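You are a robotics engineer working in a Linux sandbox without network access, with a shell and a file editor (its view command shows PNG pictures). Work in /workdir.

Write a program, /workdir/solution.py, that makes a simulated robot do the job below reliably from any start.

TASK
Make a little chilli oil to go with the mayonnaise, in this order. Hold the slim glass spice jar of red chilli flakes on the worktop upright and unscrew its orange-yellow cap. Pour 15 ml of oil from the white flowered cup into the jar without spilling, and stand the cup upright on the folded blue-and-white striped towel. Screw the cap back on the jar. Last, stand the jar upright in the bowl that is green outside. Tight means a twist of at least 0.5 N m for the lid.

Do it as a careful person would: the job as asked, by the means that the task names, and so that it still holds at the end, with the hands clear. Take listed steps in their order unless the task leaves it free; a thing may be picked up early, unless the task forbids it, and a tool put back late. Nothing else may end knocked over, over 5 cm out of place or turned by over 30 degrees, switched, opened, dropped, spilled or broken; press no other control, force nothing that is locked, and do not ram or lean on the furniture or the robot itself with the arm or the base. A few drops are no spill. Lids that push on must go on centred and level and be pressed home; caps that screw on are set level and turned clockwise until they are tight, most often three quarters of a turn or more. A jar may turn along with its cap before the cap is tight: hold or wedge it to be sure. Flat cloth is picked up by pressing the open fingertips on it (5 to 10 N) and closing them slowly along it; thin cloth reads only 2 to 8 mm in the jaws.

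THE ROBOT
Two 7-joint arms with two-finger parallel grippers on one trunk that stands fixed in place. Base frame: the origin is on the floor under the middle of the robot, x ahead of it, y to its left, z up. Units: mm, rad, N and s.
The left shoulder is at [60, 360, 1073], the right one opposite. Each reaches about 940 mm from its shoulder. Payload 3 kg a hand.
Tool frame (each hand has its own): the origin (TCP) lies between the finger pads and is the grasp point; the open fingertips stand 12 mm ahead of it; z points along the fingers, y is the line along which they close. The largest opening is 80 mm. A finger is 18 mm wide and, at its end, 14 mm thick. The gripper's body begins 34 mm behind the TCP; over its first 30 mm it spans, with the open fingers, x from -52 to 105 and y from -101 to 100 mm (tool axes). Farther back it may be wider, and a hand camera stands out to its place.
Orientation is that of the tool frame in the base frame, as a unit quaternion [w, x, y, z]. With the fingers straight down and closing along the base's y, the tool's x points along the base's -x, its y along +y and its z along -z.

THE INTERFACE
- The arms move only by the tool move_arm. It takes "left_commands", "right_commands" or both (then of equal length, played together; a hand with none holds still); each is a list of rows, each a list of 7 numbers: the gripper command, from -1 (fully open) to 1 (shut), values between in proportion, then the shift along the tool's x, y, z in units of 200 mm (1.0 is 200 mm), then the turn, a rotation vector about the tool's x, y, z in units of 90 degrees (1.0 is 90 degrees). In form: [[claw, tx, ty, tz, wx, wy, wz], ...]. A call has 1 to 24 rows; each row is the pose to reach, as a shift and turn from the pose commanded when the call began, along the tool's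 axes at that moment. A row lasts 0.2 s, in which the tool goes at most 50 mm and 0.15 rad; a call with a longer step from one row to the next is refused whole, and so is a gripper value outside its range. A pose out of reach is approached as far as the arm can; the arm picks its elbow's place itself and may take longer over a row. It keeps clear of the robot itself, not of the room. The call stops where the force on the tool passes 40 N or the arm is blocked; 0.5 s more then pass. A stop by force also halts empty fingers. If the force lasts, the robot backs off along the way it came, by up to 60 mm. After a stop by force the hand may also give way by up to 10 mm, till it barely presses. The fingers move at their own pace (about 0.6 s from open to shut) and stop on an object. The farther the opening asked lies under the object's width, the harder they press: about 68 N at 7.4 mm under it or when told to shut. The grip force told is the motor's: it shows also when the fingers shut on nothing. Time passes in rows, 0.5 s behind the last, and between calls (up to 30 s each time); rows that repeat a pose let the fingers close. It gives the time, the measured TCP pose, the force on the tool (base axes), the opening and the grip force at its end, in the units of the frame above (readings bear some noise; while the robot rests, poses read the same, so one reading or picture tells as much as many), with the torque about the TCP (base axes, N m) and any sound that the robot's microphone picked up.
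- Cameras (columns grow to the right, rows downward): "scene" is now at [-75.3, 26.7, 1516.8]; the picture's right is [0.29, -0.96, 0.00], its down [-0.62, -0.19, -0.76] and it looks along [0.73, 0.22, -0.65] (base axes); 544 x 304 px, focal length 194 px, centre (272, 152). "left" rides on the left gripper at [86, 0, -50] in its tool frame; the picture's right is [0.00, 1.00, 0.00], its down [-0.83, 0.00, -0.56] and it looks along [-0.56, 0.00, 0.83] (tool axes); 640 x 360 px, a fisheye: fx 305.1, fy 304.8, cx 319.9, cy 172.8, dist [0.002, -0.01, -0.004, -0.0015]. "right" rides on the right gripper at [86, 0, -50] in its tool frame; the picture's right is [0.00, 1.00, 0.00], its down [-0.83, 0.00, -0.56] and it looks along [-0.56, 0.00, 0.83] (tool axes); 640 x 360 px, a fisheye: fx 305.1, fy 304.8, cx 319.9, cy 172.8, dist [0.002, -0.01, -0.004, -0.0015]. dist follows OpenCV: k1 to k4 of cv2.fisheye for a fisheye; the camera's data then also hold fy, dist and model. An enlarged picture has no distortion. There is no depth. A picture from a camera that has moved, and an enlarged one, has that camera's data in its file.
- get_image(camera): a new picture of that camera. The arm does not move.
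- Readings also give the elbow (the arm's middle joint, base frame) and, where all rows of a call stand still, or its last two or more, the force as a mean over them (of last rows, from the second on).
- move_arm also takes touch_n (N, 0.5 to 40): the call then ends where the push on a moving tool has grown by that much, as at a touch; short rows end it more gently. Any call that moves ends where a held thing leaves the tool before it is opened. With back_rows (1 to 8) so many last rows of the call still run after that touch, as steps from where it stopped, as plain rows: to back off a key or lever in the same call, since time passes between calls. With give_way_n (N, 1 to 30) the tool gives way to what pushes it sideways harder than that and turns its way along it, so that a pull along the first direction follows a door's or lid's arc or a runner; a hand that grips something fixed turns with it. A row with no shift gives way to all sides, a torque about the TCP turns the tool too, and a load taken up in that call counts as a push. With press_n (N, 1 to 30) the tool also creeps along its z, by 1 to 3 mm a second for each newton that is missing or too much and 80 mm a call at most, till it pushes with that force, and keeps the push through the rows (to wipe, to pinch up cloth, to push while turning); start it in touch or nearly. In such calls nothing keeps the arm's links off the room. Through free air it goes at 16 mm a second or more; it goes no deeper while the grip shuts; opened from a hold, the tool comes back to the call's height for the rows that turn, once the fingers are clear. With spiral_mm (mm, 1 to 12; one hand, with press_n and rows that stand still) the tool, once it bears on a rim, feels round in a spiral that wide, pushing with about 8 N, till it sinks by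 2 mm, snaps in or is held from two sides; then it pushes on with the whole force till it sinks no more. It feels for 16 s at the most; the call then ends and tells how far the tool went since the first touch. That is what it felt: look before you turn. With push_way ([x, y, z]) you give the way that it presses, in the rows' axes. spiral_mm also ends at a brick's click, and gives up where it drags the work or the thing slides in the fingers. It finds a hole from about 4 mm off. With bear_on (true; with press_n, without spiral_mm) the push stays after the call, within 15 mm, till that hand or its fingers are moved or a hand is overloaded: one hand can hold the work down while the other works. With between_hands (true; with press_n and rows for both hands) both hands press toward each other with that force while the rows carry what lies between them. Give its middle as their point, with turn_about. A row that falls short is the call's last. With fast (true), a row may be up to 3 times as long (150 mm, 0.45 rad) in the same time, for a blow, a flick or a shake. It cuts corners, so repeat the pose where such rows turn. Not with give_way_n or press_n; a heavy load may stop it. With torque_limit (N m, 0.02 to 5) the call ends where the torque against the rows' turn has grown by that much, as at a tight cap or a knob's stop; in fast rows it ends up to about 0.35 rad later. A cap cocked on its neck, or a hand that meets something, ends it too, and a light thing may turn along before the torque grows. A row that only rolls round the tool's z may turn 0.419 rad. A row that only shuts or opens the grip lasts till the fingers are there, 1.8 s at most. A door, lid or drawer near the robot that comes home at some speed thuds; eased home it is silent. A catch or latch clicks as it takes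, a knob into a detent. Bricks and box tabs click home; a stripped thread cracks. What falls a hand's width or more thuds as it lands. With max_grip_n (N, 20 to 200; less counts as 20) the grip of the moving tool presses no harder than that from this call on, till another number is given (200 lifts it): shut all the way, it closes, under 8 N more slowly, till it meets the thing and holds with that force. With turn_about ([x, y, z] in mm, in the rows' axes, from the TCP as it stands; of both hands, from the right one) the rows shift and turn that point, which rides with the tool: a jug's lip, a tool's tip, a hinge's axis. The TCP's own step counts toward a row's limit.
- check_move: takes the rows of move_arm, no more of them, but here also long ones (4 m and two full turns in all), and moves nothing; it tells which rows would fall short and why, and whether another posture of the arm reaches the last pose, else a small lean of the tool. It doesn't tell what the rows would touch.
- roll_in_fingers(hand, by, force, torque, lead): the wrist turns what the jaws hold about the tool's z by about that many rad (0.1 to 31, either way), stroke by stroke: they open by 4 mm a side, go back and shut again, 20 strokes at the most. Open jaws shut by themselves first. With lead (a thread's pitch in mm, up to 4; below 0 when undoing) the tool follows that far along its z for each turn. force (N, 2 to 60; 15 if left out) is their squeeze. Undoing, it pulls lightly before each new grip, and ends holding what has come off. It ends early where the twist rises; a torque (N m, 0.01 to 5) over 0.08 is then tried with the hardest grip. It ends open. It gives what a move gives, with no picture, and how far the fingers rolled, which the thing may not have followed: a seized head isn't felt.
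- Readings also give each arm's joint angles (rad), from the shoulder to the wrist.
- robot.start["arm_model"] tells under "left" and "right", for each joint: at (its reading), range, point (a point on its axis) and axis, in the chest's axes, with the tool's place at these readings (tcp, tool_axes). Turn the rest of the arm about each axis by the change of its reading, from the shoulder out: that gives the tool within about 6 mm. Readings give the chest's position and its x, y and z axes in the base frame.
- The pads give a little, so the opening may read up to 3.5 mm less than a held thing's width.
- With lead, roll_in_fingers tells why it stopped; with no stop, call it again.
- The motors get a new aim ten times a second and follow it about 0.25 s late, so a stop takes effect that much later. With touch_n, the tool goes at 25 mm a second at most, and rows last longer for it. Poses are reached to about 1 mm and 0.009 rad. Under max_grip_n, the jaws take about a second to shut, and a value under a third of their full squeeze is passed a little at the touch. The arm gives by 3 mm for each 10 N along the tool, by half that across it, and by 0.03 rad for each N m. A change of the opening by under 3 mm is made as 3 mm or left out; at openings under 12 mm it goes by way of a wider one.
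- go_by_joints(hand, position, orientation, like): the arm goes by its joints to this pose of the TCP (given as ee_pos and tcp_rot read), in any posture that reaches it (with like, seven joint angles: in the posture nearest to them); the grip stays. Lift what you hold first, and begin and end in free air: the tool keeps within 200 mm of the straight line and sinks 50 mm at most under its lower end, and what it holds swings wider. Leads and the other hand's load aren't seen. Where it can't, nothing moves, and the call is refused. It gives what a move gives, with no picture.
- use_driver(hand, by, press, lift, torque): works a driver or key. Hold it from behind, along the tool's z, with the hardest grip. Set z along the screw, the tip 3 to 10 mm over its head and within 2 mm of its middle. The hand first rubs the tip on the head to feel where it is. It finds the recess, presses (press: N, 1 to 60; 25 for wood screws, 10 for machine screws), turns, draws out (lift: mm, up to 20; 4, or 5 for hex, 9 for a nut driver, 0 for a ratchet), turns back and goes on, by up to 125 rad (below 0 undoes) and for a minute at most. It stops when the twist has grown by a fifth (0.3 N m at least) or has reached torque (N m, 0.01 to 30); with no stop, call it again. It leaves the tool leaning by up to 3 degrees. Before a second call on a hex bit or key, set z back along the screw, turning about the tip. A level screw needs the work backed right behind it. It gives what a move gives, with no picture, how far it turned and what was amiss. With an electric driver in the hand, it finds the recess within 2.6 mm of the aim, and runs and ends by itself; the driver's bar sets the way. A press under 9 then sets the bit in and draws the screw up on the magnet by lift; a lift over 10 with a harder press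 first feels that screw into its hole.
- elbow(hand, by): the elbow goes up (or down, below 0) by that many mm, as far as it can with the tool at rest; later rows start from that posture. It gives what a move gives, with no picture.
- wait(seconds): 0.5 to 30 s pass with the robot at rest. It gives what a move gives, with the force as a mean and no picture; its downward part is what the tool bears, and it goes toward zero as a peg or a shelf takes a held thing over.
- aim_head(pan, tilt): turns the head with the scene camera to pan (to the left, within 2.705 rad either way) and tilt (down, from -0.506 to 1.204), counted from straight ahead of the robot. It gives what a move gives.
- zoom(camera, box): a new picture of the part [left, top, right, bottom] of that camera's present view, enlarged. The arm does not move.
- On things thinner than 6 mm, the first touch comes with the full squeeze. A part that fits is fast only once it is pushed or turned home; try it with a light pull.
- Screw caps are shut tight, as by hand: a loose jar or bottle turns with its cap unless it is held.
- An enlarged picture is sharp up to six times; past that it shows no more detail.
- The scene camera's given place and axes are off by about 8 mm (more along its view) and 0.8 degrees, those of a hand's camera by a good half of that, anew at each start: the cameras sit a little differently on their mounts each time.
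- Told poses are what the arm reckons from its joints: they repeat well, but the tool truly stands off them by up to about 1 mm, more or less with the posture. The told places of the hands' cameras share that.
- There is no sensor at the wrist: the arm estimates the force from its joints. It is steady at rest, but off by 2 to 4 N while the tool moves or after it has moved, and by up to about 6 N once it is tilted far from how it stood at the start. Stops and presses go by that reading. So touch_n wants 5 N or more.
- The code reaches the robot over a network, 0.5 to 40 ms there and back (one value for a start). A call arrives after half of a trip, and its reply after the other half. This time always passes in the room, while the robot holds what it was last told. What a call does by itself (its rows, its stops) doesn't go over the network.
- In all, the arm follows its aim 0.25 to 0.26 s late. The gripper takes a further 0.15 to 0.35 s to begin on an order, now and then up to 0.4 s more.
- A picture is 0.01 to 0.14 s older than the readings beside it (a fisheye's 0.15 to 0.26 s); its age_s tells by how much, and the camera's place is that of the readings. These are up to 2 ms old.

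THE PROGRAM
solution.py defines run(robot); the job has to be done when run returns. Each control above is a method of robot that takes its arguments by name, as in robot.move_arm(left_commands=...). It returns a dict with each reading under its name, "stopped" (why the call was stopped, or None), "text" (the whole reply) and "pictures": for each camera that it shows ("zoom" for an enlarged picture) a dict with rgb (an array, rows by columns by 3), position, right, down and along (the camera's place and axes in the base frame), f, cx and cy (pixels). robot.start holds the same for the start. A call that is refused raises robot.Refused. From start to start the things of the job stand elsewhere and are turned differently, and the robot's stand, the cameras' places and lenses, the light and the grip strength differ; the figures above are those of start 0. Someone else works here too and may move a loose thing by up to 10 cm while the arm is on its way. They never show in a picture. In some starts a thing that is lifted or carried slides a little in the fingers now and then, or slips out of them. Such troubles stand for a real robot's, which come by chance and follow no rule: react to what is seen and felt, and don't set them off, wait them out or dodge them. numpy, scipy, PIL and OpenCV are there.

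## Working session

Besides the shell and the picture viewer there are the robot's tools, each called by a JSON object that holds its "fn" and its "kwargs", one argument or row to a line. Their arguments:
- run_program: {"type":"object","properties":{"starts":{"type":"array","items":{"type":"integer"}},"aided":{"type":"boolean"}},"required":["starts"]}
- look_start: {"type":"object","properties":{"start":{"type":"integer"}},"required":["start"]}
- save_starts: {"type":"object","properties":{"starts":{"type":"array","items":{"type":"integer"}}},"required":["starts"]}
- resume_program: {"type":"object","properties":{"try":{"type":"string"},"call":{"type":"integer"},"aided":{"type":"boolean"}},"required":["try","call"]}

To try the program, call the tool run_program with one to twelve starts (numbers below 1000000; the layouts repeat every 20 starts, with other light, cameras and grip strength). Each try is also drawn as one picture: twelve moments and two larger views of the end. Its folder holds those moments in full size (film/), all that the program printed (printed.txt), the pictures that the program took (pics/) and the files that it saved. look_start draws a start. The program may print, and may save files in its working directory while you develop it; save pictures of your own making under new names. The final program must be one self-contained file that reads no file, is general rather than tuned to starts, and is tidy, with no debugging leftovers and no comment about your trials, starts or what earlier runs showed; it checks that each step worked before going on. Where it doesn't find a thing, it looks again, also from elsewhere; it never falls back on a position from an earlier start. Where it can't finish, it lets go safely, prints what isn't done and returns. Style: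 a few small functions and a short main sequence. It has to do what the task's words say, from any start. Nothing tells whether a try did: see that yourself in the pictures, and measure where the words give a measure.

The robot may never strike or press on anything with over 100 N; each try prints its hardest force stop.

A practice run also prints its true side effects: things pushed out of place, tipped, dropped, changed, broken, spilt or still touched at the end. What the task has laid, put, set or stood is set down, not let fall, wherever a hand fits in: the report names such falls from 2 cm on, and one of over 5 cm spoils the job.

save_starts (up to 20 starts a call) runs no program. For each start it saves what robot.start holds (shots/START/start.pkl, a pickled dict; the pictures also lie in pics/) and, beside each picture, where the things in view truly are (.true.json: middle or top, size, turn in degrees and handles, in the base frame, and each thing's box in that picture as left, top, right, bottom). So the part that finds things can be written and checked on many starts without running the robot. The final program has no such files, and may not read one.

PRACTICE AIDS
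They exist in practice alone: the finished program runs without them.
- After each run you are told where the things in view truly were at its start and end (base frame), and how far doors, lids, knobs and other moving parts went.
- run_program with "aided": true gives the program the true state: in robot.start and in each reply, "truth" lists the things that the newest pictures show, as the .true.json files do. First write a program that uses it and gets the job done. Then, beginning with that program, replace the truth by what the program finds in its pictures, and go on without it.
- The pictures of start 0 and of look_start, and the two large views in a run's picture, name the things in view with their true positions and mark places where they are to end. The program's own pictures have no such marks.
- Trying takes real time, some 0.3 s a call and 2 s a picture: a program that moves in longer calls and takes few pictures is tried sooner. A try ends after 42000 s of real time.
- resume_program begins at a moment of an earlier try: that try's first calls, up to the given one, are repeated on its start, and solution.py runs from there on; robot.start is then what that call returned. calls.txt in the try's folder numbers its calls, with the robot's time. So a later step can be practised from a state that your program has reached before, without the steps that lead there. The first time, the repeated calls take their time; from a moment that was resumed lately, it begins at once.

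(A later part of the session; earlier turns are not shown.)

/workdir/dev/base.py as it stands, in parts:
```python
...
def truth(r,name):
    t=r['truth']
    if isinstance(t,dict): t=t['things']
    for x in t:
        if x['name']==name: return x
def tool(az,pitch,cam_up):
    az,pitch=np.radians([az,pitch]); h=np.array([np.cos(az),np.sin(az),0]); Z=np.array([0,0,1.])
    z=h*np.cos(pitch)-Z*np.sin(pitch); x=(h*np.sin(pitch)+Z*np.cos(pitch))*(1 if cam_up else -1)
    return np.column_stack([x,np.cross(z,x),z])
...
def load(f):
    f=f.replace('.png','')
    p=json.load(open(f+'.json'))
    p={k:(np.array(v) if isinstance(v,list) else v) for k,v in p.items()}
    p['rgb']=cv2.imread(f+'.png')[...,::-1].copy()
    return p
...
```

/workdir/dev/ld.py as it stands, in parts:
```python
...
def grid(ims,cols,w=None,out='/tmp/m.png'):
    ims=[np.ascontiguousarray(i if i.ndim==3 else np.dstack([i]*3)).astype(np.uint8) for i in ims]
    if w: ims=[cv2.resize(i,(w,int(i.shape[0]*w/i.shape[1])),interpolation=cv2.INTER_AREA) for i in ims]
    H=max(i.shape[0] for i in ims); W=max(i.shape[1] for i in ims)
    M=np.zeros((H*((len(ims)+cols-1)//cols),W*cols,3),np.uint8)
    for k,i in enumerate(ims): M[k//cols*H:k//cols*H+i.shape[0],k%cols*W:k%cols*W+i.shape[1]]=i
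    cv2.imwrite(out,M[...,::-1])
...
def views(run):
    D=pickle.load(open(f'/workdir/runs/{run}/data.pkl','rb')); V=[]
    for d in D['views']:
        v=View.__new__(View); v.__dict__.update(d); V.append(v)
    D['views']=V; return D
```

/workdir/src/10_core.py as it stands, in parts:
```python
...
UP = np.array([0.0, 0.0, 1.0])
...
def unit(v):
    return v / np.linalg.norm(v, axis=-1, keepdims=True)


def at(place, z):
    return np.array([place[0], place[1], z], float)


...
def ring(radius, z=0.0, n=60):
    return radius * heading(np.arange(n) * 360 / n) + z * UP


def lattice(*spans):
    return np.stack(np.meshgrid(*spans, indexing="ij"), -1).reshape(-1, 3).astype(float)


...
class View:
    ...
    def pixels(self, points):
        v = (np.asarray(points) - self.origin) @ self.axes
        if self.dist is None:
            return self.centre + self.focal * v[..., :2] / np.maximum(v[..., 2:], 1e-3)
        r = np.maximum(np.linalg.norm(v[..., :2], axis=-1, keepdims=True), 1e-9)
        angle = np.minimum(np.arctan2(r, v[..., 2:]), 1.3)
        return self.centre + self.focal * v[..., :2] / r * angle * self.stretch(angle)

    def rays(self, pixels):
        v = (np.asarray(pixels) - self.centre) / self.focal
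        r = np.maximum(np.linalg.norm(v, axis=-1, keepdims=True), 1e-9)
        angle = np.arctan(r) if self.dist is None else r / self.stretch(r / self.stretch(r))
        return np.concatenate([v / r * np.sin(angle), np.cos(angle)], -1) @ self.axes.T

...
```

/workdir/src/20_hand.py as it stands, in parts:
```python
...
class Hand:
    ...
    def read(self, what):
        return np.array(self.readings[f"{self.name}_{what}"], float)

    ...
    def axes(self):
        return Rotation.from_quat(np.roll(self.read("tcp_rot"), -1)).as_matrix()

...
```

View /tmp/m.png

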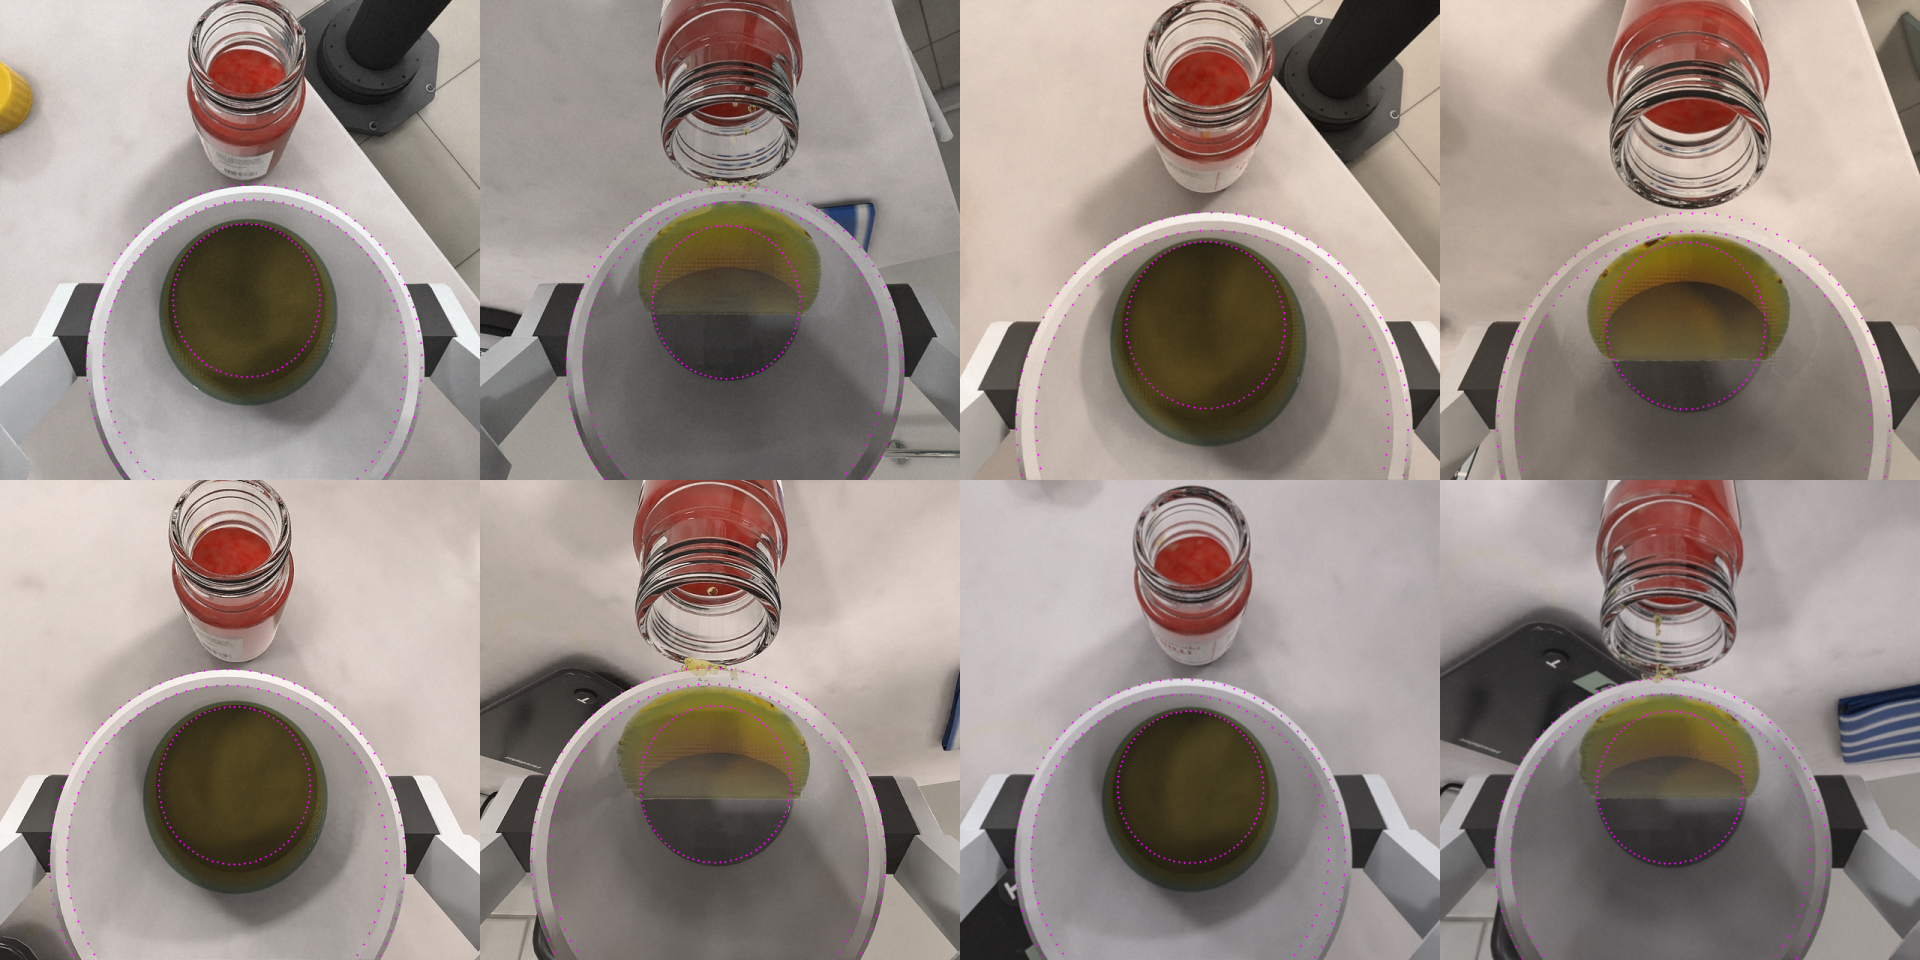

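```bash
cd /workdir; cat > /tmp/a2.py <<'E'
exec(open('dev/ld.py').read())
def trace(view,curve,reach):
    u=view.pixels(curve); n=unit(np.gradient(u,axis=0))[:,::-1]*[1,-1]
    s=np.arange(-reach-3,reach+3.01,0.2)
    P=u[:,None]+s[None,:,None]*n[:,None]
    g=np.array([ndimage.map_coordinates(np.log(c+20.),np.moveaxis(P,-1,0)[::-1],order=1,mode='nearest') for c in view.rgb.transpose(2,0,1)])
    g=np.linalg.norm(ndimage.gaussian_filter(g,(0,1.5,5),(0,0,1),mode='nearest'),axis=0)[:,15:-15]
    p=P[:,15:-15][np.arange(len(u)),g.argmax(1)]
    return p[((u>5)&(u<view.size-5)).all(1)]
def hit(view,px,c,n):
    r=view.rays(px); return view.origin+r*((c-view.origin)@n/(r@n))[:,None]
def circ(view,px,c,n,r): return np.linalg.norm(hit(view,px,c,n)-c,axis=1)-r
if __name__=='__main__':
  for s in (0,5,7,17):
    D=views(f'015_start{s}'); Z=[v for v in D['views'] if getattr(v,'tag',None) and v.dist is None]
    H=D['held']; print('start',s)
    for v in [Z[0],Z[1],Z[2],Z[8],Z[14],Z[-3],Z[-2],Z[-1]]:
        A=v.tool@H['axes_in_hand']; c=v.tcp+v.tool@H['rim_in_hand']; n=A[:,2]
        out=[]
        po=trace(v,c+ring(37.3,0,240)@A.T,9)
        f=least_squares(lambda p:circ(v,po,c+A@p,n,37.3),[0,0,0],loss='cauchy',f_scale=.08); c1=c+A@f.x
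        pi=trace(v,c1+ring(33.6,0,240)@A.T,6)
        g=least_squares(lambda p:circ(v,pi,c1+A@[p[0],p[1],0],n,p[2]),[0,0,33.6],loss='cauchy',f_scale=.08)
        print(f'{v.tag:7s} {np.degrees(np.arccos(-A[2,2])):5.1f} outer',f.x,(abs(f.fun)<.15).mean().round(2),'inner',g.x,(abs(g.fun)<.15).mean().round(2),end=' ')
        if v.tag in('pour','back'):
            pf=trace(v,c1+ring(32.2,80,240)[70:171]@A.T,7)
            g=least_squares(lambda p:circ(v,pf,c1+A@[p[0],p[1],80],n,p[2]),[0,0,32.2],loss='cauchy',f_scale=.15); print('floor',g.x,(abs(g.fun)<.3).mean().round(2))
        else:
            pf=trace(v,c1+ring(32.6,56,240)@A.T,16)
            g=least_squares(lambda p:circ(v,pf,c1+A@p,UP,32.6),[0,0,56],loss='cauchy',f_scale=.15); print('oil',g.x,(abs(g.fun)<.3).mean().round(2))
E
python3 /tmp/a2.py
```

```text
start 0
stand     nan outer [-0.25  0.45 -0.86] 0.81 inner [-0.03 -0.01 33.77] 0.98 oil [ 0.49 -0.19 53.72] 0.97
before    0.6 outer [-0.44  0.18 -0.68] 0.76 inner [-0.    0.01 33.76] 0.99 oil [ 0.45 -0.19 53.74] 0.95
pour     50.1 outer [-0.36  0.16 -0.71] 0.85 inner [-0.02 -0.   33.77] 0.98 floor [ 0.38 -0.16 33.54] 0.79
pour     58.9 outer [-0.18  0.19 -0.64] 0.73 inner [-0.03  0.   33.78] 0.85 floor [-0.05 -0.13 33.27] 1.0
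pour     63.4 outer [-0.24  0.52 -0.48] 0.84 inner [-0.06  0.   33.78] 0.8 floor [ 0.16 -0.2  33.32] 1.0
pour     68.1 outer [-0.41  0.13 -0.32] 0.8 inner [-0.06  0.   33.78] 0.79 floor [ 0.22 -0.21 33.26] 1.0
back     55.7 outer [-0.14  0.18 -0.86] 0.73 inner [-0.02 -0.   33.78] 0.89 floor [ 0.06 -0.1  33.2 ] 1.0
after     0.1 outer [-0.07  0.2   0.22] 0.44 inner [-0.61  0.15 34.27] 0.92 oil [ 0.17 -0.07 57.11] 0.98
start 5
stand     nan outer [-0.13  0.14 -1.32] 0.81 inner [-0.01 -0.01 33.74] 0.99 oil [ 0.5   0.21 53.33] 0.99
before    0.1 outer [-0.11  0.27 -1.07] 0.83 inner [ 0.01 -0.01 33.74] 1.0 oil [ 0.56  0.21 53.36] 0.95
pour     49.8 outer [ 0.37  0.17 -0.93] 0.88 inner [ 0.02 -0.02 33.73] 0.86 floor [ 1.09  0.49 34.19] 0.92
pour     53.0 outer [-0.21  0.22 -0.94] 0.86 inner [ 0.01 -0.03 33.74] 0.8 floor [ 0.52  0.62 33.71] 0.97
pour     55.9 outer [-0.01  0.31 -0.74] 0.78 inner [-0.   -0.02 33.74] 0.79 floor [ 0.14  0.56 33.37] 0.89
pour     56.2 outer [ 0.16 -0.2  -1.08] 0.72 inner [ 0.03 -0.03 33.74] 0.77 floor [ 0.19  0.47 33.37] 0.9
back     44.1 outer [-0.03  0.27 -0.93] 0.92 inner [ 0.01 -0.02 33.74] 0.92 floor [ 1.4   0.19 34.58] 0.84
after     0.2 outer [-0.14  0.24 -1.25] 0.86 inner [ 0.01 -0.01 33.74] 1.0 oil [ 0.48  0.2  53.8 ] 1.0
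start 7
stand     0.0 outer [-0.56  0.28 -0.15] 0.86 inner [ 0.03 -0.01 33.75] 1.0 oil [ 0.79  0.59 53.23] 0.92
before    0.4 outer [-0.12  0.25 -0.18] 0.78 inner [ 0.02 -0.03 33.74] 0.95 oil [ 0.81  0.64 53.19] 0.99
pour     50.0 outer [-0.42  0.5  -0.5 ] 0.83 inner [ 0.01 -0.02 33.75] 0.98 floor [ 0.72  1.09 33.54] 0.89
pour     60.3 outer [-0.21  0.11 -0.49] 0.84 inner [-0.02 -0.02 33.76] 0.82 floor [ 0.47  0.96 33.32] 1.0
pour     64.0 outer [-0.43 -0.08 -0.54] 0.88 inner [-0.07 -0.02 33.76] 0.86 floor [ 0.25  0.89 33.24] 1.0
pour     67.3 outer [-0.31  0.27 -0.25] 0.85 inner [-0.09 -0.03 33.77] 0.89 floor [ 0.36  0.85 33.23] 1.0
back     55.4 outer [-0.24  0.17 -0.3 ] 0.85 inner [ 0.   -0.02 33.76] 0.98 floor [ 0.39  0.88 33.21] 1.0
after     0.5 outer [-0.45  0.36  0.14] 0.85 inner [-0.   -0.02 33.75] 1.0 oil [ 0.6   0.65 58.07] 1.0
start 17
stand     0.0 outer [-0.08  0.81 -1.5 ] 0.73 inner [-0.    0.   33.74] 0.95 oil [ 0.32 -0.19 54.78] 0.92
before    0.4 outer [-0.01  0.79 -1.81] 0.73 inner [ 0.02  0.03 33.71] 0.94 oil [ 0.31 -0.08 54.83] 1.0
pour     49.9 outer [-0.06  0.52 -1.3 ] 0.93 inner [-0.02  0.06 33.73] 0.99 floor [ 0.53 -0.24 33.98] 0.93
pour     59.2 outer [-0.2   0.77 -1.08] 0.89 inner [-0.05  0.05 33.74] 0.83 floor [-0.3  -0.09 33.23] 0.98
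pour     63.8 outer [ 0.07  0.82 -1.19] 0.86 inner [-0.06  0.05 33.74] 0.78 floor [-0.14 -0.13 33.19] 1.0
pour     69.1 outer [ 0.08  0.97 -1.21] 0.86 inner [-0.16  0.09 33.8 ] 0.8 floor [-0.24  0.03 33.21] 1.0
back     57.1 outer [ 0.04  0.81 -0.96] 0.95 inner [-0.05  0.05 33.74] 1.0 floor [-0.06 -0.09 33.19] 1.0
after     0.4 outer [-0.29  0.37 -1.7 ] 0.82 inner [-0.    0.03 33.73] 0.99 oil [ 0.09 -0.05 59.76] 1.0/tmp/a2.py:24: RuntimeWarning: invalid value encountered in arccos
  print(f'{v.tag:7s} {np.degrees(np.arccos(-A[2,2])):5.1f} outer',f.x,(abs(f.fun)<.15).mean().round(2),'inner',g.x,(abs(g.fun)<.15).mean().round(2),end=' ')
```

```bash
cd /workdir; cat > /tmp/a3.py <<'E'
import sys; __name__='x'
exec(open('/tmp/a2.py').read())
R0=33.75
def vol(A,c,z,Dp,Rf):
    g=lattice(np.arange(-34,34,.25)+.125,np.arange(-34,34,.25)+.125,[0]); rr=np.hypot(g[:,0],g[:,1])
    bottom=np.clip((R0-rr)/(R0-Rf+1e-9)*Dp,0,Dp)
    top=np.clip((z-(c+g@A.T)[:,2])/A[2,2],0,None)
    return np.clip(bottom-top,0,None).sum()*.0625/1000
for s in (0,5,7,17):
    D=views(f'015_start{s}'); Z=[v for v in D['views'] if getattr(v,'tag',None) and v.dist is None]
    H=D['held']; print('start',s)
    rel=np.array([Rotation.from_matrix((Z[0].tool.T@Z[0].axes).T@(v.tool.T@v.axes)).as_rotvec(degrees=True) for v in Z]); print(' cam vs tool rot sd',rel.std(0),'pos sd',np.array([v.tool.T@(v.origin-v.tcp) for v in Z]).std(0))
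    Dp,Rf=80,33.22
    # cup axis in camera frame from late pour frame
    v=Z[-2] if s!=5 else Z[-3]; A=v.tool@H['axes_in_hand']; c=v.tcp+v.tool@H['rim_in_hand']
    for it in range(2):
        pi=trace(v,c+ring(R0,0,240)@A.T,8); c=c+A@least_squares(lambda p:circ(v,pi,c+A@p,A[:,2],R0),[0,0,0],loss='cauchy',f_scale=.08).x
        pf=trace(v,c+ring(Rf,Dp,240)[80:161]@A.T,7)
        g=least_squares(lambda p:circ(v,pf,c+A@[p[0],p[1],Dp],A[:,2],Rf),[0,0],loss='cauchy',f_scale=.15).x
        A=A@Rotation.from_rotvec([-g[1]/Dp,g[0]/Dp,0]).as_matrix()
    Ac=v.axes.T@A; cc=v.axes.T@(c-v.origin); xs=10
    for v in Z:
        A=v.axes@Ac; c=v.origin+v.axes@cc
        pi=trace(v,c+ring(R0,0,240)@A.T,8); d=least_squares(lambda p:circ(v,pi,c+A@p,A[:,2],R0),[0,0,0],loss='cauchy',f_scale=.08).x; c=c+A@d
        tilt=np.degrees(np.arccos(min(1,-A[2,2])))
        if v.tag in('pour','back'):
            f=c+Dp*A[:,2]; z=c[2]
            # predicted from last volume
            from scipy.optimize import brentq
            z=brentq(lambda z:vol(A,c,z,Dp,Rf)-V,c[2]-120,c[2]+5)
            ys=np.linspace(-18,18,40); xs=(z-f[2]-ys*A[2,1])/A[2,0]
            pc=trace(v,f+np.outer(xs,A[:,0])+np.outer(ys,A[:,1]),14); P=hit(v,pc,f,A[:,2]); z=np.median(P[:,2]); V=vol(A,c,z,Dp,Rf)
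            lip=(c+R0*A[:,0])[2]
            print(f'  {v.tag:6s} t={v.clock-Z[2].clock:5.1f} tilt {tilt:5.2f} chord {np.median((P-f)@A[:,0]):6.2f} mad {np.median(abs(P[:,2]-z)):.2f} head {z-lip:5.2f} V {V:6.2f}',d)
        else:
            pf=trace(v,c+ring(33.4,60,240)@A.T,14)
            g=least_squares(lambda p:circ(v,pf,c+A@p,UP,R0-(R0-Rf)*p[2]/Dp),[0,0,60],loss='cauchy',f_scale=.15); z=(c+A@g.x)[2]; V=vol(A,c,z,Dp,Rf)
            print(f'  {v.tag:6s} tilt {tilt:5.2f} oil',g.x,f'V {V:6.2f}',d)
E
python3 /tmp/a3.py
```

```text
start 0
 cam vs tool rot sd [0.05 0.05 0.05] pos sd [0.22 0.13 0.18]
  stand  tilt  0.00 oil [-0.22 -0.03 57.09] V  79.80 [-0.01 -0.   -0.01]
  before tilt  0.68 oil [-0.2  -0.04 57.09] V  79.80 [-0.01 -0.    0.  ]
  pour   t=  0.0 tilt 49.94 chord -16.55 mad 0.07 head -12.97 V  74.65 [-0.01 -0.01 -0.01]
  pour   t=  1.2 tilt 52.22 chord -14.48 mad 0.00 head -10.89 V  73.56 [-0.01 -0.01 -0.02]
  pour   t=  2.4 tilt 55.01 chord -13.97 mad 0.05 head -6.71 V  79.97 [-0.01 -0.01 -0.02]
  pour   t=  3.6 tilt 55.83 chord -12.59 mad 0.05 head -6.55 V  76.95 [-0.02  0.   -0.  ]
  pour   t=  4.8 tilt 56.78 chord -11.80 mad 0.00 head -5.68 V  76.72 [-0.01 -0.   -0.01]
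  pour   t=  6.1 tilt 57.90 chord -10.63 mad 0.10 head -4.94 V  75.16 [-0.02 -0.01 -0.01]
  pour   t=  7.3 tilt 58.85 chord -10.39 mad 0.11 head -3.56 V  77.45 [-0.03  0.01 -0.01]
  pour   t=  8.5 tilt 59.72 chord  -9.84 mad 0.11 head -2.66 V  77.82 [-0.02 -0.   -0.01]
  pour   t=  9.7 tilt 60.97 chord  -8.73 mad 0.05 head -1.69 V  76.95 [-0.05  0.01  0.01]
  pour   t= 10.9 tilt 61.91 chord  -8.05 mad 0.05 head -0.78 V  77.22 [-0.03  0.   -0.01]
  pour   t= 12.1 tilt 62.47 chord  -7.75 mad 0.05 head -0.16 V  77.77 [-0.03  0.   -0.02]
  pour   t= 13.3 tilt 62.68 chord  -7.42 mad 0.05 head -0.03 V  77.46 [-0.02  0.   -0.01]
  pour   t= 14.5 tilt 63.23 chord  -7.14 mad 0.05 head  0.50 V  77.70 [-0.03  0.   -0.01]
  pour   t= 15.7 tilt 63.78 chord  -6.66 mad 0.06 head  0.92 V  77.38 [-0.04  0.    0.  ]
  pour   t= 16.9 tilt 64.32 chord  -6.13 mad 0.06 head  1.26 V  76.73 [-0.06 -0.    0.01]
  pour   t= 18.1 tilt 64.87 chord  -5.51 mad 0.06 head  1.58 V  75.92 [-0.04  0.   -0.01]
  pour   t= 19.4 tilt 65.56 chord  -5.20 mad 0.00 head  2.39 V  76.99 [-0.05  0.    0.  ]
  pour   t= 20.6 tilt 65.54 chord  -4.46 mad 0.00 head  1.68 V  73.55 [-0.05  0.01  0.  ]
  pour   t= 21.8 tilt 66.36 chord  -4.02 mad 0.03 head  2.51 V  74.18 [-0.04  0.   -0.01]
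  pour   t= 23.0 tilt 66.87 chord  -2.81 mad 0.17 head  2.20 V  70.46 [-0.06  0.    0.  ]
  pour   t= 24.2 tilt 67.11 chord  -2.41 mad 0.03 head  2.18 V  69.42 [-0.05  0.    0.  ]
  pour   t= 25.4 tilt 67.81 chord  -1.57 mad 0.06 head  2.50 V  68.01 [-0.04 -0.   -0.01]
  pour   t= 26.6 tilt 67.80 chord  -1.45 mad 0.06 head  2.35 V  67.35 [-0.06  0.    0.01]
  pour   t= 27.8 tilt 68.03 chord  -1.08 mad 0.06 head  2.38 V  66.54 [-0.04  0.01 -0.01]
  pour   t= 29.0 tilt 68.03 chord  -0.90 mad 0.00 head  2.22 V  65.78 [-0.05  0.   -0.02]
  pour   t= 30.2 tilt 68.03 chord  -0.83 mad 0.00 head  2.17 V  65.53 [-0.05  0.01 -0.  ]
  pour   t= 31.4 tilt 67.90 chord  -0.58 mad 0.06 head  1.75 V  64.09 [-0.03 -0.   -0.01]
  back   t= 34.7 tilt 55.64 chord  -7.75 mad 0.03 head -10.87 V  59.11 [-0.  0. -0.]
  after  tilt  0.32 oil [-0.24  0.01 61.77] V  63.43 [0.   0.   0.02]
start 5
 cam vs tool rot sd [0.04 0.06 0.05] pos sd [0.12 0.19 0.18]
  stand  tilt  0.46 oil [-0.15  0.05 56.38] V  82.27 [ 0.    0.01 -0.  ]
  before tilt  0.88 oil [-0.15  0.06 56.4 ] V  82.20 [-0.    0.01 -0.  ]
  pour   t=  0.0 tilt 49.71 chord -17.14 mad 0.00 head -12.91 V  75.91 [-0.01 -0.    0.03]
  pour   t=  1.2 tilt 50.36 chord -16.86 mad 0.00 head -12.07 V  76.72 [ 0.   -0.    0.03]
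  pour   t=  2.4 tilt 50.92 chord -16.27 mad 0.04 head -11.58 V  76.33 [-0.01 -0.    0.03]
  pour   t=  3.7 tilt 51.91 chord -15.65 mad 0.11 head -10.43 V  76.97 [0.   0.   0.02]
  pour   t=  4.9 tilt 51.91 chord -15.66 mad 0.04 head -10.47 V  76.85 [ 0.   -0.    0.02]
  pour   t=  6.1 tilt 52.20 chord -15.35 mad 0.15 head -10.18 V  76.83 [0.   0.   0.02]
  pour   t=  7.3 tilt 53.01 chord -15.29 mad 0.04 head -8.96 V  78.66 [-0.   -0.    0.02]
  pour   t=  8.5 tilt 53.47 chord -15.28 mad 0.04 head -8.27 V  79.74 [-0.   -0.    0.03]
  pour   t=  9.8 tilt 54.02 chord -14.77 mad 0.04 head -7.75 V  79.60 [ 0.01 -0.    0.03]
  pour   t= 11.0 tilt 54.56 chord -14.50 mad 0.05 head -7.08 V  80.25 [-0.    0.    0.02]
  pour   t= 12.2 tilt 55.10 chord -13.93 mad 0.05 head -6.66 V  79.74 [-0.01 -0.    0.02]
  pour   t= 13.4 tilt 55.37 chord -13.62 mad 0.05 head -6.48 V  79.33 [-0.01  0.    0.01]
  pour   t= 14.7 tilt 55.93 chord -13.08 mad 0.02 head -6.02 V  78.96 [-0.    0.    0.02]
  pour   t= 15.9 tilt 56.20 chord -13.15 mad 0.00 head -5.53 V  80.05 [-0.01 -0.    0.03]
  pour   t= 17.1 tilt 56.20 chord -13.14 mad 0.00 head -5.54 V  79.98 [-0.01 -0.    0.03]
  pour   t= 18.3 tilt 55.64 chord -13.70 mad 0.05 head -5.99 V  80.40 [-0.01 -0.    0.01]
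  pour   t= 19.6 tilt 55.64 chord -13.65 mad 0.05 head -6.01 V  80.34 [-0.01 -0.    0.02]
  pour   t= 20.8 tilt 56.19 chord -13.13 mad 0.05 head -5.57 V  79.92 [-0.   -0.    0.02]
  back   t= 24.1 tilt 44.14 chord -21.65 mad 0.00 head -18.84 V  75.29 [-0.02 -0.01  0.01]
  after  tilt  0.63 oil [-0.29  0.06 56.83] V  80.69 [-0.01  0.01 -0.  ]
start 7
 cam vs tool rot sd [0.05 0.05 0.05] pos sd [0.17 0.18 0.18]
  stand  tilt  0.00 oil [-0.1   0.11 56.47] V  81.94 [0.03 0.02 0.  ]
  before tilt  0.92 oil [-0.09  0.11 56.44] V  82.06 [0.03 0.01 0.02]
  pour   t=  0.0 tilt 49.72 chord -16.86 mad 0.14 head -13.11 V  75.03 [ 0.02  0.01 -0.01]
  pour   t=  1.2 tilt 52.52 chord -14.81 mad 0.09 head -10.03 V  76.08 [ 0.02  0.   -0.01]
  pour   t=  2.4 tilt 53.06 chord -14.47 mad 0.17 head -9.40 V  76.45 [ 0.02  0.01 -0.01]
  pour   t=  3.6 tilt 55.41 chord -12.61 mad 0.10 head -7.16 V  76.03 [ 0.01  0.01 -0.02]
  pour   t=  4.8 tilt 58.54 chord -11.61 mad 0.10 head -3.17 V  80.70 [0.01 0.01 0.  ]
  pour   t=  6.0 tilt 59.43 chord -10.09 mad 0.21 head -2.85 V  78.18 [ 0.    0.01 -0.01]
  pour   t=  7.1 tilt 59.99 chord  -9.47 mad 0.16 head -2.48 V  77.44 [0.01 0.01 0.  ]
  pour   t=  8.3 tilt 60.93 chord  -8.77 mad 0.13 head -1.58 V  77.64 [0.01 0.01 0.  ]
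  pour   t=  9.5 tilt 61.98 chord  -8.13 mad 0.19 head -0.65 V  77.55 [-0.    0.01 -0.  ]
  pour   t= 10.7 tilt 62.17 chord  -7.87 mad 0.21 head -0.37 V  78.06 [-0.    0.01 -0.01]
  pour   t= 11.9 tilt 62.38 chord  -7.98 mad 0.19 head -0.13 V  78.37 [-0.01  0.01 -0.  ]
  pour   t= 13.0 tilt 63.25 chord  -7.11 mad 0.11 head  0.49 V  77.56 [-0.02  0.    0.  ]
  pour   t= 14.2 tilt 63.82 chord  -6.95 mad 0.16 head  1.14 V  78.34 [-0.02  0.01  0.  ]
  pour   t= 15.4 tilt 64.35 chord  -6.23 mad 0.16 head  1.35 V  77.02 [-0.03  0.01  0.  ]
  pour   t= 16.6 tilt 64.57 chord  -5.91 mad 0.11 head  1.31 V  75.88 [-0.03  0.01  0.  ]
  pour   t= 17.8 tilt 65.36 chord  -5.11 mad 0.19 head  1.91 V  75.44 [-0.02  0.01 -0.  ]
  pour   t= 19.0 tilt 65.36 chord  -4.86 mad 0.14 head  1.68 V  74.33 [-0.02  0.01 -0.  ]
  pour   t= 20.2 tilt 66.27 chord  -4.08 mad 0.19 head  2.28 V  73.43 [-0.03  0.01 -0.  ]
  pour   t= 21.3 tilt 66.83 chord  -2.60 mad 0.17 head  1.98 V  69.56 [-0.02  0.01 -0.01]
  pour   t= 22.5 tilt 67.01 chord  -2.55 mad 0.00 head  2.20 V  69.86 [-0.02  0.01 -0.01]
  pour   t= 23.7 tilt 67.61 chord  -1.62 mad 0.20 head  2.19 V  67.38 [-0.03  0.01 -0.  ]
  pour   t= 24.9 tilt 67.08 chord  -2.05 mad 0.11 head  1.79 V  67.62 [-0.03  0.01  0.  ]
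  pour   t= 26.1 tilt 67.31 chord  -1.43 mad 0.11 head  1.59 V  65.70 [-0.03  0.   -0.  ]
  pour   t= 27.2 tilt 67.15 chord  -1.18 mad 0.09 head  1.17 V  64.35 [-0.02  0.01 -0.02]
  pour   t= 28.4 tilt 67.00 chord  -1.32 mad 0.14 head  0.87 V  63.59 [-0.03  0.    0.  ]
  back   t= 31.7 tilt 55.16 chord  -8.76 mad 0.15 head -10.76 V  61.54 [-0.    0.01 -0.01]
  after  tilt  1.24 oil [-0.28  0.05 61.32] V  65.01 [-0.    0.   -0.01]
start 17
 cam vs tool rot sd [0.04 0.06 0.04] pos sd [0.15 0.19 0.2 ]
  stand  tilt  0.36 oil [-0.27 -0.07 58.08] V  76.33 [ 0.03  0.01 -0.03]
  before tilt  0.00 oil [-0.27 -0.06 58.05] V  76.42 [ 0.03  0.01 -0.02]
  pour   t=  0.0 tilt 49.95 chord -15.41 mad 0.00 head -13.85 V  70.79 [ 0.02  0.01 -0.01]
  pour   t=  1.2 tilt 52.70 chord -13.32 mad 0.05 head -11.04 V  70.80 [ 0.02  0.01 -0.01]
  pour   t=  2.4 tilt 54.93 chord -11.63 mad 0.05 head -8.80 V  70.82 [ 0.02 -0.   -0.02]
  pour   t=  3.6 tilt 56.05 chord -11.33 mad 0.05 head -7.34 V  72.38 [ 0.01  0.01 -0.01]
  pour   t=  4.8 tilt 57.01 chord -10.48 mad 0.05 head -6.47 V  72.10 [ 0.01  0.01 -0.02]
  pour   t=  6.0 tilt 57.95 chord  -9.93 mad 0.10 head -5.40 V  72.81 [ 0.01  0.   -0.02]
  pour   t=  7.2 tilt 59.21 chord  -9.09 mad 0.16 head -4.16 V  72.99 [ 0.01  0.01 -0.01]
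  pour   t=  8.4 tilt 60.15 chord  -8.30 mad 0.11 head -3.33 V  72.75 [ 0.    0.01 -0.01]
  pour   t=  9.6 tilt 60.70 chord  -7.97 mad 0.11 head -2.77 V  72.97 [-0.01  0.01  0.  ]
  pour   t= 10.8 tilt 62.36 chord  -6.62 mad 0.08 head -1.33 V  72.55 [0.01 0.   0.01]
  pour   t= 12.0 tilt 62.90 chord  -6.45 mad 0.17 head -0.66 V  73.46 [0. 0. 0.]
  pour   t= 13.2 tilt 63.78 chord  -5.80 mad 0.14 head  0.10 V  73.34 [0.01 0.   0.  ]
  pour   t= 14.3 tilt 63.78 chord  -5.93 mad 0.06 head  0.21 V  73.89 [-0.01  0.    0.01]
  pour   t= 15.5 tilt 64.62 chord  -5.17 mad 0.23 head  0.89 V  73.58 [-0.02  0.   -0.  ]
  pour   t= 16.7 tilt 64.62 chord  -5.29 mad 0.20 head  0.97 V  73.98 [-0.04 -0.    0.01]
  pour   t= 17.9 tilt 65.95 chord  -4.56 mad 0.17 head  2.36 V  75.18 [-0.03  0.    0.01]
  pour   t= 19.1 tilt 65.77 chord  -4.47 mad 0.37 head  1.98 V  74.05 [-0.04  0.01  0.01]
  pour   t= 20.3 tilt 66.61 chord  -3.90 mad 0.11 head  2.82 V  74.65 [-0.04 -0.    0.02]
  pour   t= 21.5 tilt 67.02 chord  -3.09 mad 0.37 head  2.66 V  72.09 [-0.05  0.    0.01]
  pour   t= 22.7 tilt 67.57 chord  -2.38 mad 0.15 head  2.86 V  70.78 [-0.03  0.    0.01]
  pour   t= 23.8 tilt 68.10 chord  -1.53 mad 0.06 head  2.90 V  68.76 [-0.04  0.01  0.02]
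  pour   t= 25.0 tilt 68.52 chord  -1.01 mad 0.17 head  3.05 V  67.78 [-0.03 -0.    0.02]
  pour   t= 26.2 tilt 69.06 chord  -0.37 mad 0.06 head  3.31 V  66.84 [-0.03 -0.01  0.01]
  pour   t= 27.4 tilt 68.91 chord   0.08 mad 0.15 head  2.63 V  64.17 [-0.05 -0.    0.  ]
  pour   t= 28.6 tilt 69.16 chord   0.31 mad 0.06 head  2.77 V  63.84 [-0.03 -0.01  0.01]
  pour   t= 29.8 tilt 69.01 chord   0.33 mad 0.06 head  2.53 V  63.28 [-0.03 -0.    0.01]
  pour   t= 31.0 tilt 69.15 chord   0.68 mad 0.09 head  2.45 V  62.36 [-0.02 -0.01  0.02]
  pour   t= 32.2 tilt 69.12 chord   0.52 mad 1.53 head  2.60 V  63.18 [-0.02 -0.01  0.01]
  back   t= 35.4 tilt 57.13 chord  -6.25 mad 0.16 head -9.95 V  56.80 [ 0.01 -0.   -0.01]
  after  tilt  0.00 oil [-0.39 -0.06 62.98] V  59.20 [ 0.01  0.01 -0.01]
```

```bash
cd /workdir; cat dev/t_scale.py; cat > /tmp/a4.py <<'E'
import sys; __name__='x'
exec(open('/tmp/a2.py').read())
from scipy.optimize import brentq
R0=33.75
g0=lattice(np.arange(-34,34,.25)+.125,np.arange(-34,34,.25)+.125,[0]); rr=np.hypot(g0[:,0],g0[:,1])
def vol(A,c,z,Dp,Rf):
    bottom=np.clip((R0-rr)/(R0-Rf+1e-9)*Dp,0,Dp)
    top=np.clip((z-(c+g0@A.T)[:,2])/A[2,2],0,None)
    return np.clip(bottom-top,0,None).sum()*.0625/1000
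import matplotlib; matplotlib.use('Agg'); import matplotlib.pyplot as plt
fig,ax=plt.subplots(3,4,figsize=(18,11))
for j,s in enumerate((0,5,7,17)):
  D=views(f'015_start{s}'); Z=[v for v in D['views'] if getattr(v,'tag',None) and v.dist is None]
  H=D['held']
  for i,Dp in enumerate((75,79,82.5)):
    Rf=33.22*(83+Dp)/163
    v=Z[-2] if s!=5 else Z[-3]; A=v.tool@H['axes_in_hand']; c=v.tcp+v.tool@H['rim_in_hand']
    for it in range(2):
        pi=trace(v,c+ring(R0,0,240)@A.T,8); c=c+A@least_squares(lambda p:circ(v,pi,c+A@p,A[:,2],R0),[0,0,0],loss='cauchy',f_scale=.08).x
        pf=trace(v,c+ring(Rf,Dp,240)[80:161]@A.T,7)
        g=least_squares(lambda p:circ(v,pf,c+A@[p[0],p[1],Dp],A[:,2],Rf),[0,0],loss='cauchy',f_scale=.15).x
        A=A@Rotation.from_rotvec([-g[1]/Dp,g[0]/Dp,0]).as_matrix()
    Ac=v.axes.T@A; cc=v.axes.T@(c-v.origin); o=[]
    for v in Z:
        A=v.axes@Ac; c=v.origin+v.axes@cc
        tilt=np.degrees(np.arccos(min(1,-A[2,2])))
        if v.tag in('pour','back'):
            f=c+Dp*A[:,2]
            z=brentq(lambda z:vol(A,c,z,Dp,Rf)-V,c[2]-120,c[2]+5,xtol=.05)
            ys=np.linspace(-18,18,40); xs=(z-f[2]-ys*A[2,1])/A[2,0]
            pc=trace(v,f+np.outer(xs,A[:,0])+np.outer(ys,A[:,1]),16); P=hit(v,pc,f,A[:,2]); z=np.median(P[:,2]); V=vol(A,c,z,Dp,Rf)
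        else:
            pf=trace(v,c+ring(33.4,60,240)@A.T,14)
            g=least_squares(lambda p:circ(v,pf,c+A@p,UP,R0-(R0-Rf)*p[2]/Dp),[0,0,60],loss='cauchy',f_scale=.15); z=(c+A@g.x)[2]; V=vol(A,c,z,Dp,Rf)
        o.append((max(tilt,40),V))
    ax[i,j].plot(*np.transpose(o),'.-'); ax[i,j].set_title(f'{s} D={Dp} Rf={Rf:.2f}'); ax[i,j].grid()
plt.tight_layout(); plt.savefig('/tmp/m.png',dpi=80)
E
python3 /tmp/a4.py
```

```text
exec(open('dev/ld.py').read())
from scipy.optimize import minimize
def fit3(v,g,radii):
    rim=np.array([ring(r) for r in radii]); best=None
    for k in np.arange(-.12,.121,.02):
        p=g+(v.origin-g)*k
        q,s=fit_rim(v,p,radii,4.5)
        if best is None or s>best[1]: best=q,s
    r=minimize(lambda p:-v.follows(p+rim).mean(),best[0],method='Nelder-Mead',options=dict(initial_simplex=np.r_[[best[0]],best[0]+np.eye(3)*.7]))
    return r.x,-r.fun
for s in S8:
    D=data(s); V=D['views']; lens=padcal([V['sR'],V['cupR']],PAD); v=V['sR']
    line=f'{s:2d} lens along %5.1f'%((v.tool@lens)@v.axes[:,2])
    for n in ('cupR2','cupR','sR'):
        if n not in V: line+=' |'+' '*26; continue
        v=V[n]; T=at(D['cup'],985); g=sorted(cups(v),key=lambda r:-r[1])
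        g=g[0][0] if g and g[0][1]>.4 else None
        if g is None: line+=' |'+' '*26; continue
        p,sc=fit3(v,g,(CUP_BORE,CUP_RADIUS)); d=np.linalg.norm(T-v.origin)
        line+=f' |d {d:3.0f} err {d-np.linalg.norm(p-v.origin):5.1f} sc {sc:.2f}  '
    print(line)Traceback (most recent call last):
  File "/tmp/a4.py", line 10, in <module>
    import matplotlib; matplotlib.use('Agg'); import matplotlib.pyplot as plt
    ^^^^^^^^^^^^^^^^^
ModuleNotFoundError: No module named 'matplotlib'
```

View /tmp/m.png

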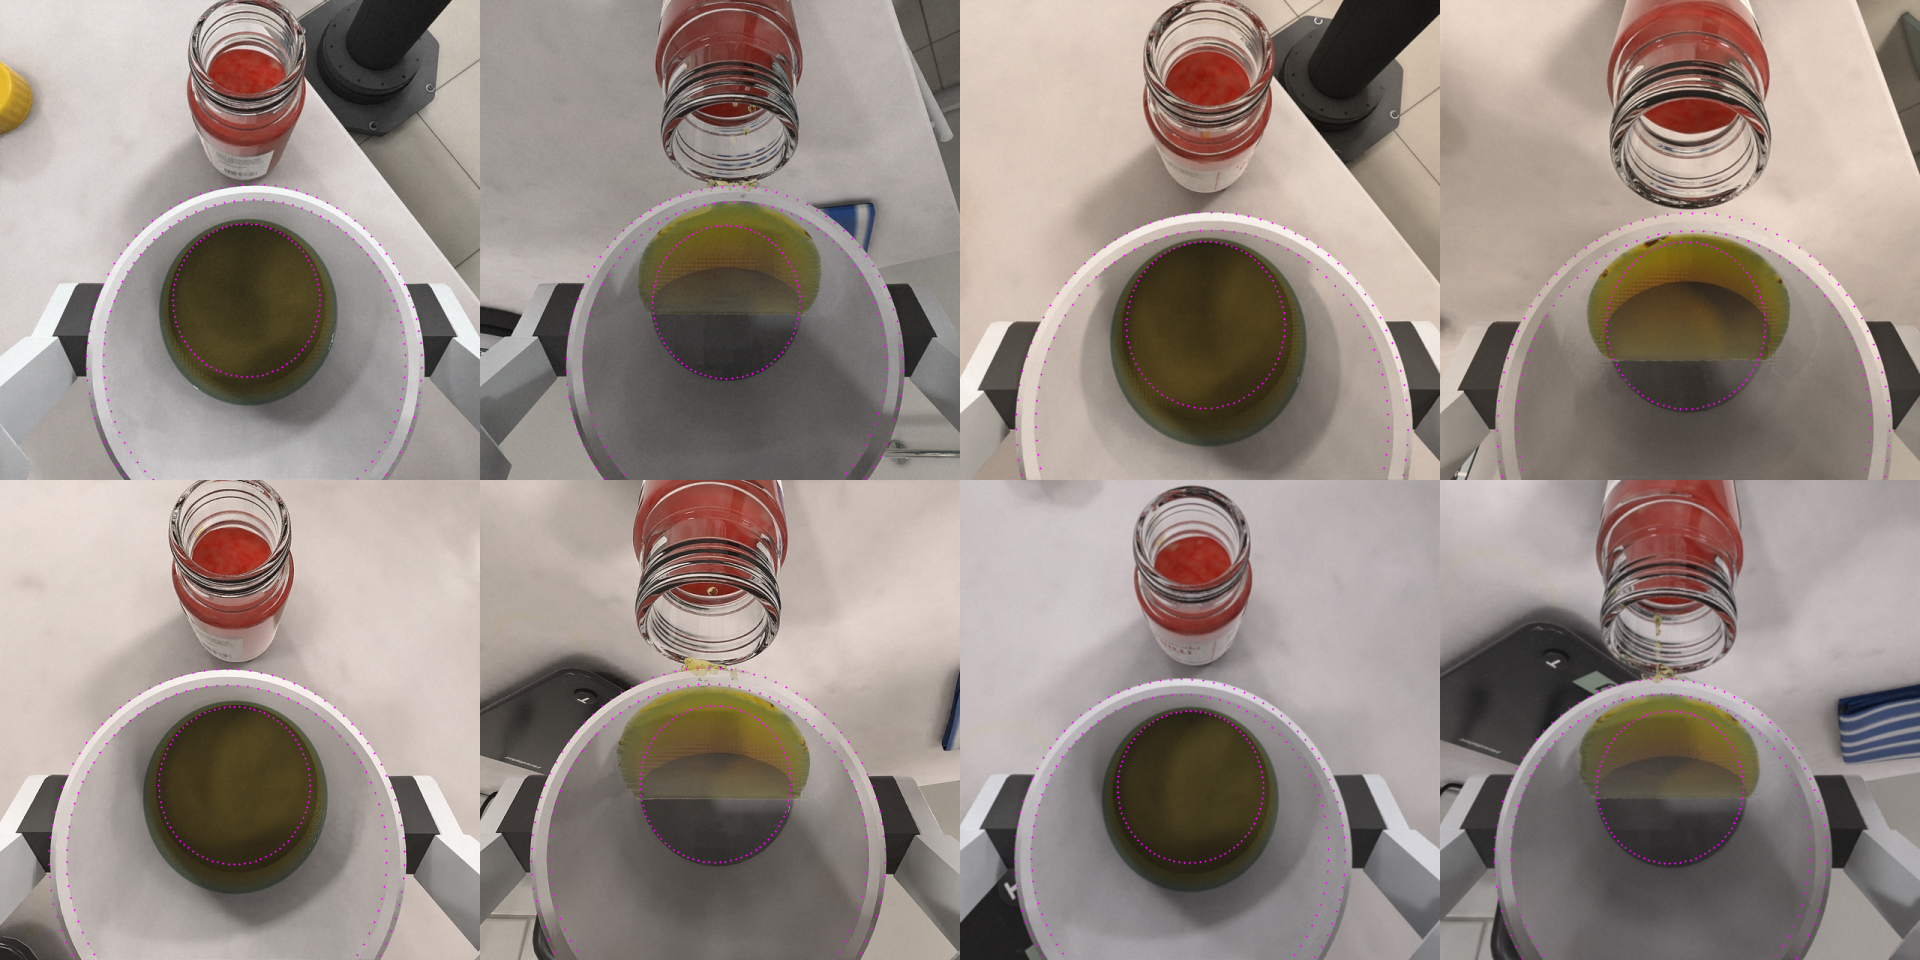

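```bash
cd /workdir; sed -i -e '/^import matplotlib/d' -e '/^fig,ax/d' -e '/^plt.tight/d' -e "s/    ax\[i,j\].plot.*/    o=np.array(o); print(s,Dp,round(Rf,2),'up %.1f'%o[1,1],'50: %.1f'%o[2,1],'55-63: %.1f'%o[2:-2][(o[2:-2,0]>55)\&(o[2:-2,0]<63.3),1].mean(),'| end %.1f back %.1f after %.1f'%tuple(o[-3:,1]))/" /tmp/a4.py; python3 /tmp/a4.py; python3 - <<'E'
import json
for s in (1,7,9,17):
    T=json.load(open(f'/workdir/shots/{s}/pics/000_scene.true.json'))
    T=T if isinstance(T,list) else T.get('things',T)
    for t in T:
        if 'scale' in t['name'] or 'cup' in t['name']: print(s,t)
E
```

```text
0 75 32.2 up 69.3 50: 68.0 55-63: 70.7 | end 58.7 back 53.8 after 54.9
0 79 33.02 up 77.6 50: 73.3 55-63: 75.9 | end 63.0 back 58.0 after 61.6
0 82.5 33.73 up 85.3 50: 78.2 55-63: 80.9 | end 67.1 back 61.8 after 67.9
5 75 32.2 up 70.9 50: 68.7 55-63: 72.1 | end 72.4 back 67.9 after 69.6
5 79 33.02 up 79.9 50: 74.5 55-63: 78.3 | end 78.4 back 73.9 after 78.4
5 82.5 33.73 up 88.3 50: 79.7 55-63: 83.8 | end 83.8 back 79.2 after 86.7
7 75 32.2 up 71.0 50: 68.1 55-63: 71.4 | end 58.3 back 56.0 after 56.1
7 79 33.02 up 79.7 50: 73.6 55-63: 76.6 | end 62.7 back 60.5 after 63.1
7 82.5 33.73 up 87.9 50: 78.6 55-63: 81.5 | end 66.6 back 64.4 after 69.9
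17 75 32.2 up 66.5 50: 64.4 55-63: 66.6 | end 57.6 back 51.7 after 51.3
17 79 33.02 up 74.4 50: 69.5 55-63: 71.5 | end 61.9 back 55.8 after 57.6
17 82.5 33.73 up 81.8 50: 74.2 55-63: 75.9 | end 66.2 back 59.5 after 63.4
1 {'name': 'flowered cup', 'centre': [486.0, -168.0, 943.0], 'size': [80.0, 99.0, 85.0], 'yaw': 72.0, 'tilt': 0, 'foot_top_z': [900.0, 985.0], 'box': [321, 161, 352, 196]}
1 {'name': 'kitchen scale tare button', 'centre': [734.0, 55.0, 919.0], 'handles': [[734.0, 55.0, 921.0]], 'moves': 'slides', 'axis': [0.0, 0.0, -1.0], 'now': -0.0, 'shut_open': [0.0, 2.0]}
1 {'name': 'kitchen scale', 'centre': [820.0, 110.0, 909.0], 'size': [170.0, 220.0, 18.0], 'yaw': -90.0, 'tilt': 0, 'foot_top_z': [900.0, 918.0], 'box': [235, 112, 279, 142]}
7 {'name': 'flowered cup', 'centre': [516.0, 15.0, 943.0], 'size': [80.0, 99.0, 85.0], 'yaw': -1.0, 'tilt': 0, 'foot_top_z': [900.0, 985.0], 'box': [287, 172, 309, 198]}
9 {'name': 'flowered cup', 'centre': [462.0, 12.0, 943.0], 'size': [80.0, 99.0, 85.0], 'yaw': 30.0, 'tilt': 0, 'foot_top_z': [900.0, 985.0], 'box': [235, 139, 263, 167]}
17 {'name': 'flowered cup', 'centre': [377.0, -58.0, 943.0], 'size': [80.0, 99.0, 85.0], 'yaw': -76.0, 'tilt': 0, 'foot_top_z': [900.0, 985.0], 'box': [281, 164, 303, 198]}
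```

```bash
cd /workdir
cp /tmp/a2.py dev/a2.py; cp /tmp/a3.py dev/a3.py
python3 - <<'E'
exec(open('dev/ld.py').read())
ims=[]
for s in (0,5,7,17):
    D=views(f'015_start{s}'); V=[v for v in D['views'] if v.step=='mouth_views']
    J=[v.truth['jar'] for v in V if 'jar' in v.truth][0]; J=at(J,1000); print(s,J,D['J'],len(V))
    W=[v for v in D['views'] if v.step=='lay_cap_down'][-1:]+[v for v in D['views'] if v.step=='pour_test' and v.dist is not None][:1]
    for v in (V+W)[:5]:
        u=v.pixels(J-[0,0,20]); x,y=int(u[0]),int(u[1]); im=np.pad(v.rgb,((200,200),(200,200),(0,0)))[np.clip(y,-130,490)+130:,np.clip(x,-130,770)+130:][:140,:140]
        ims.append(cv2.resize(im,None,fx=2.5,fy=2.5,interpolation=cv2.INTER_CUBIC))
grid(ims,5)
E
```

```text
Traceback (most recent call last):
  File "<stdin>", line 5, in <module>
IndexError: list index out of range
```

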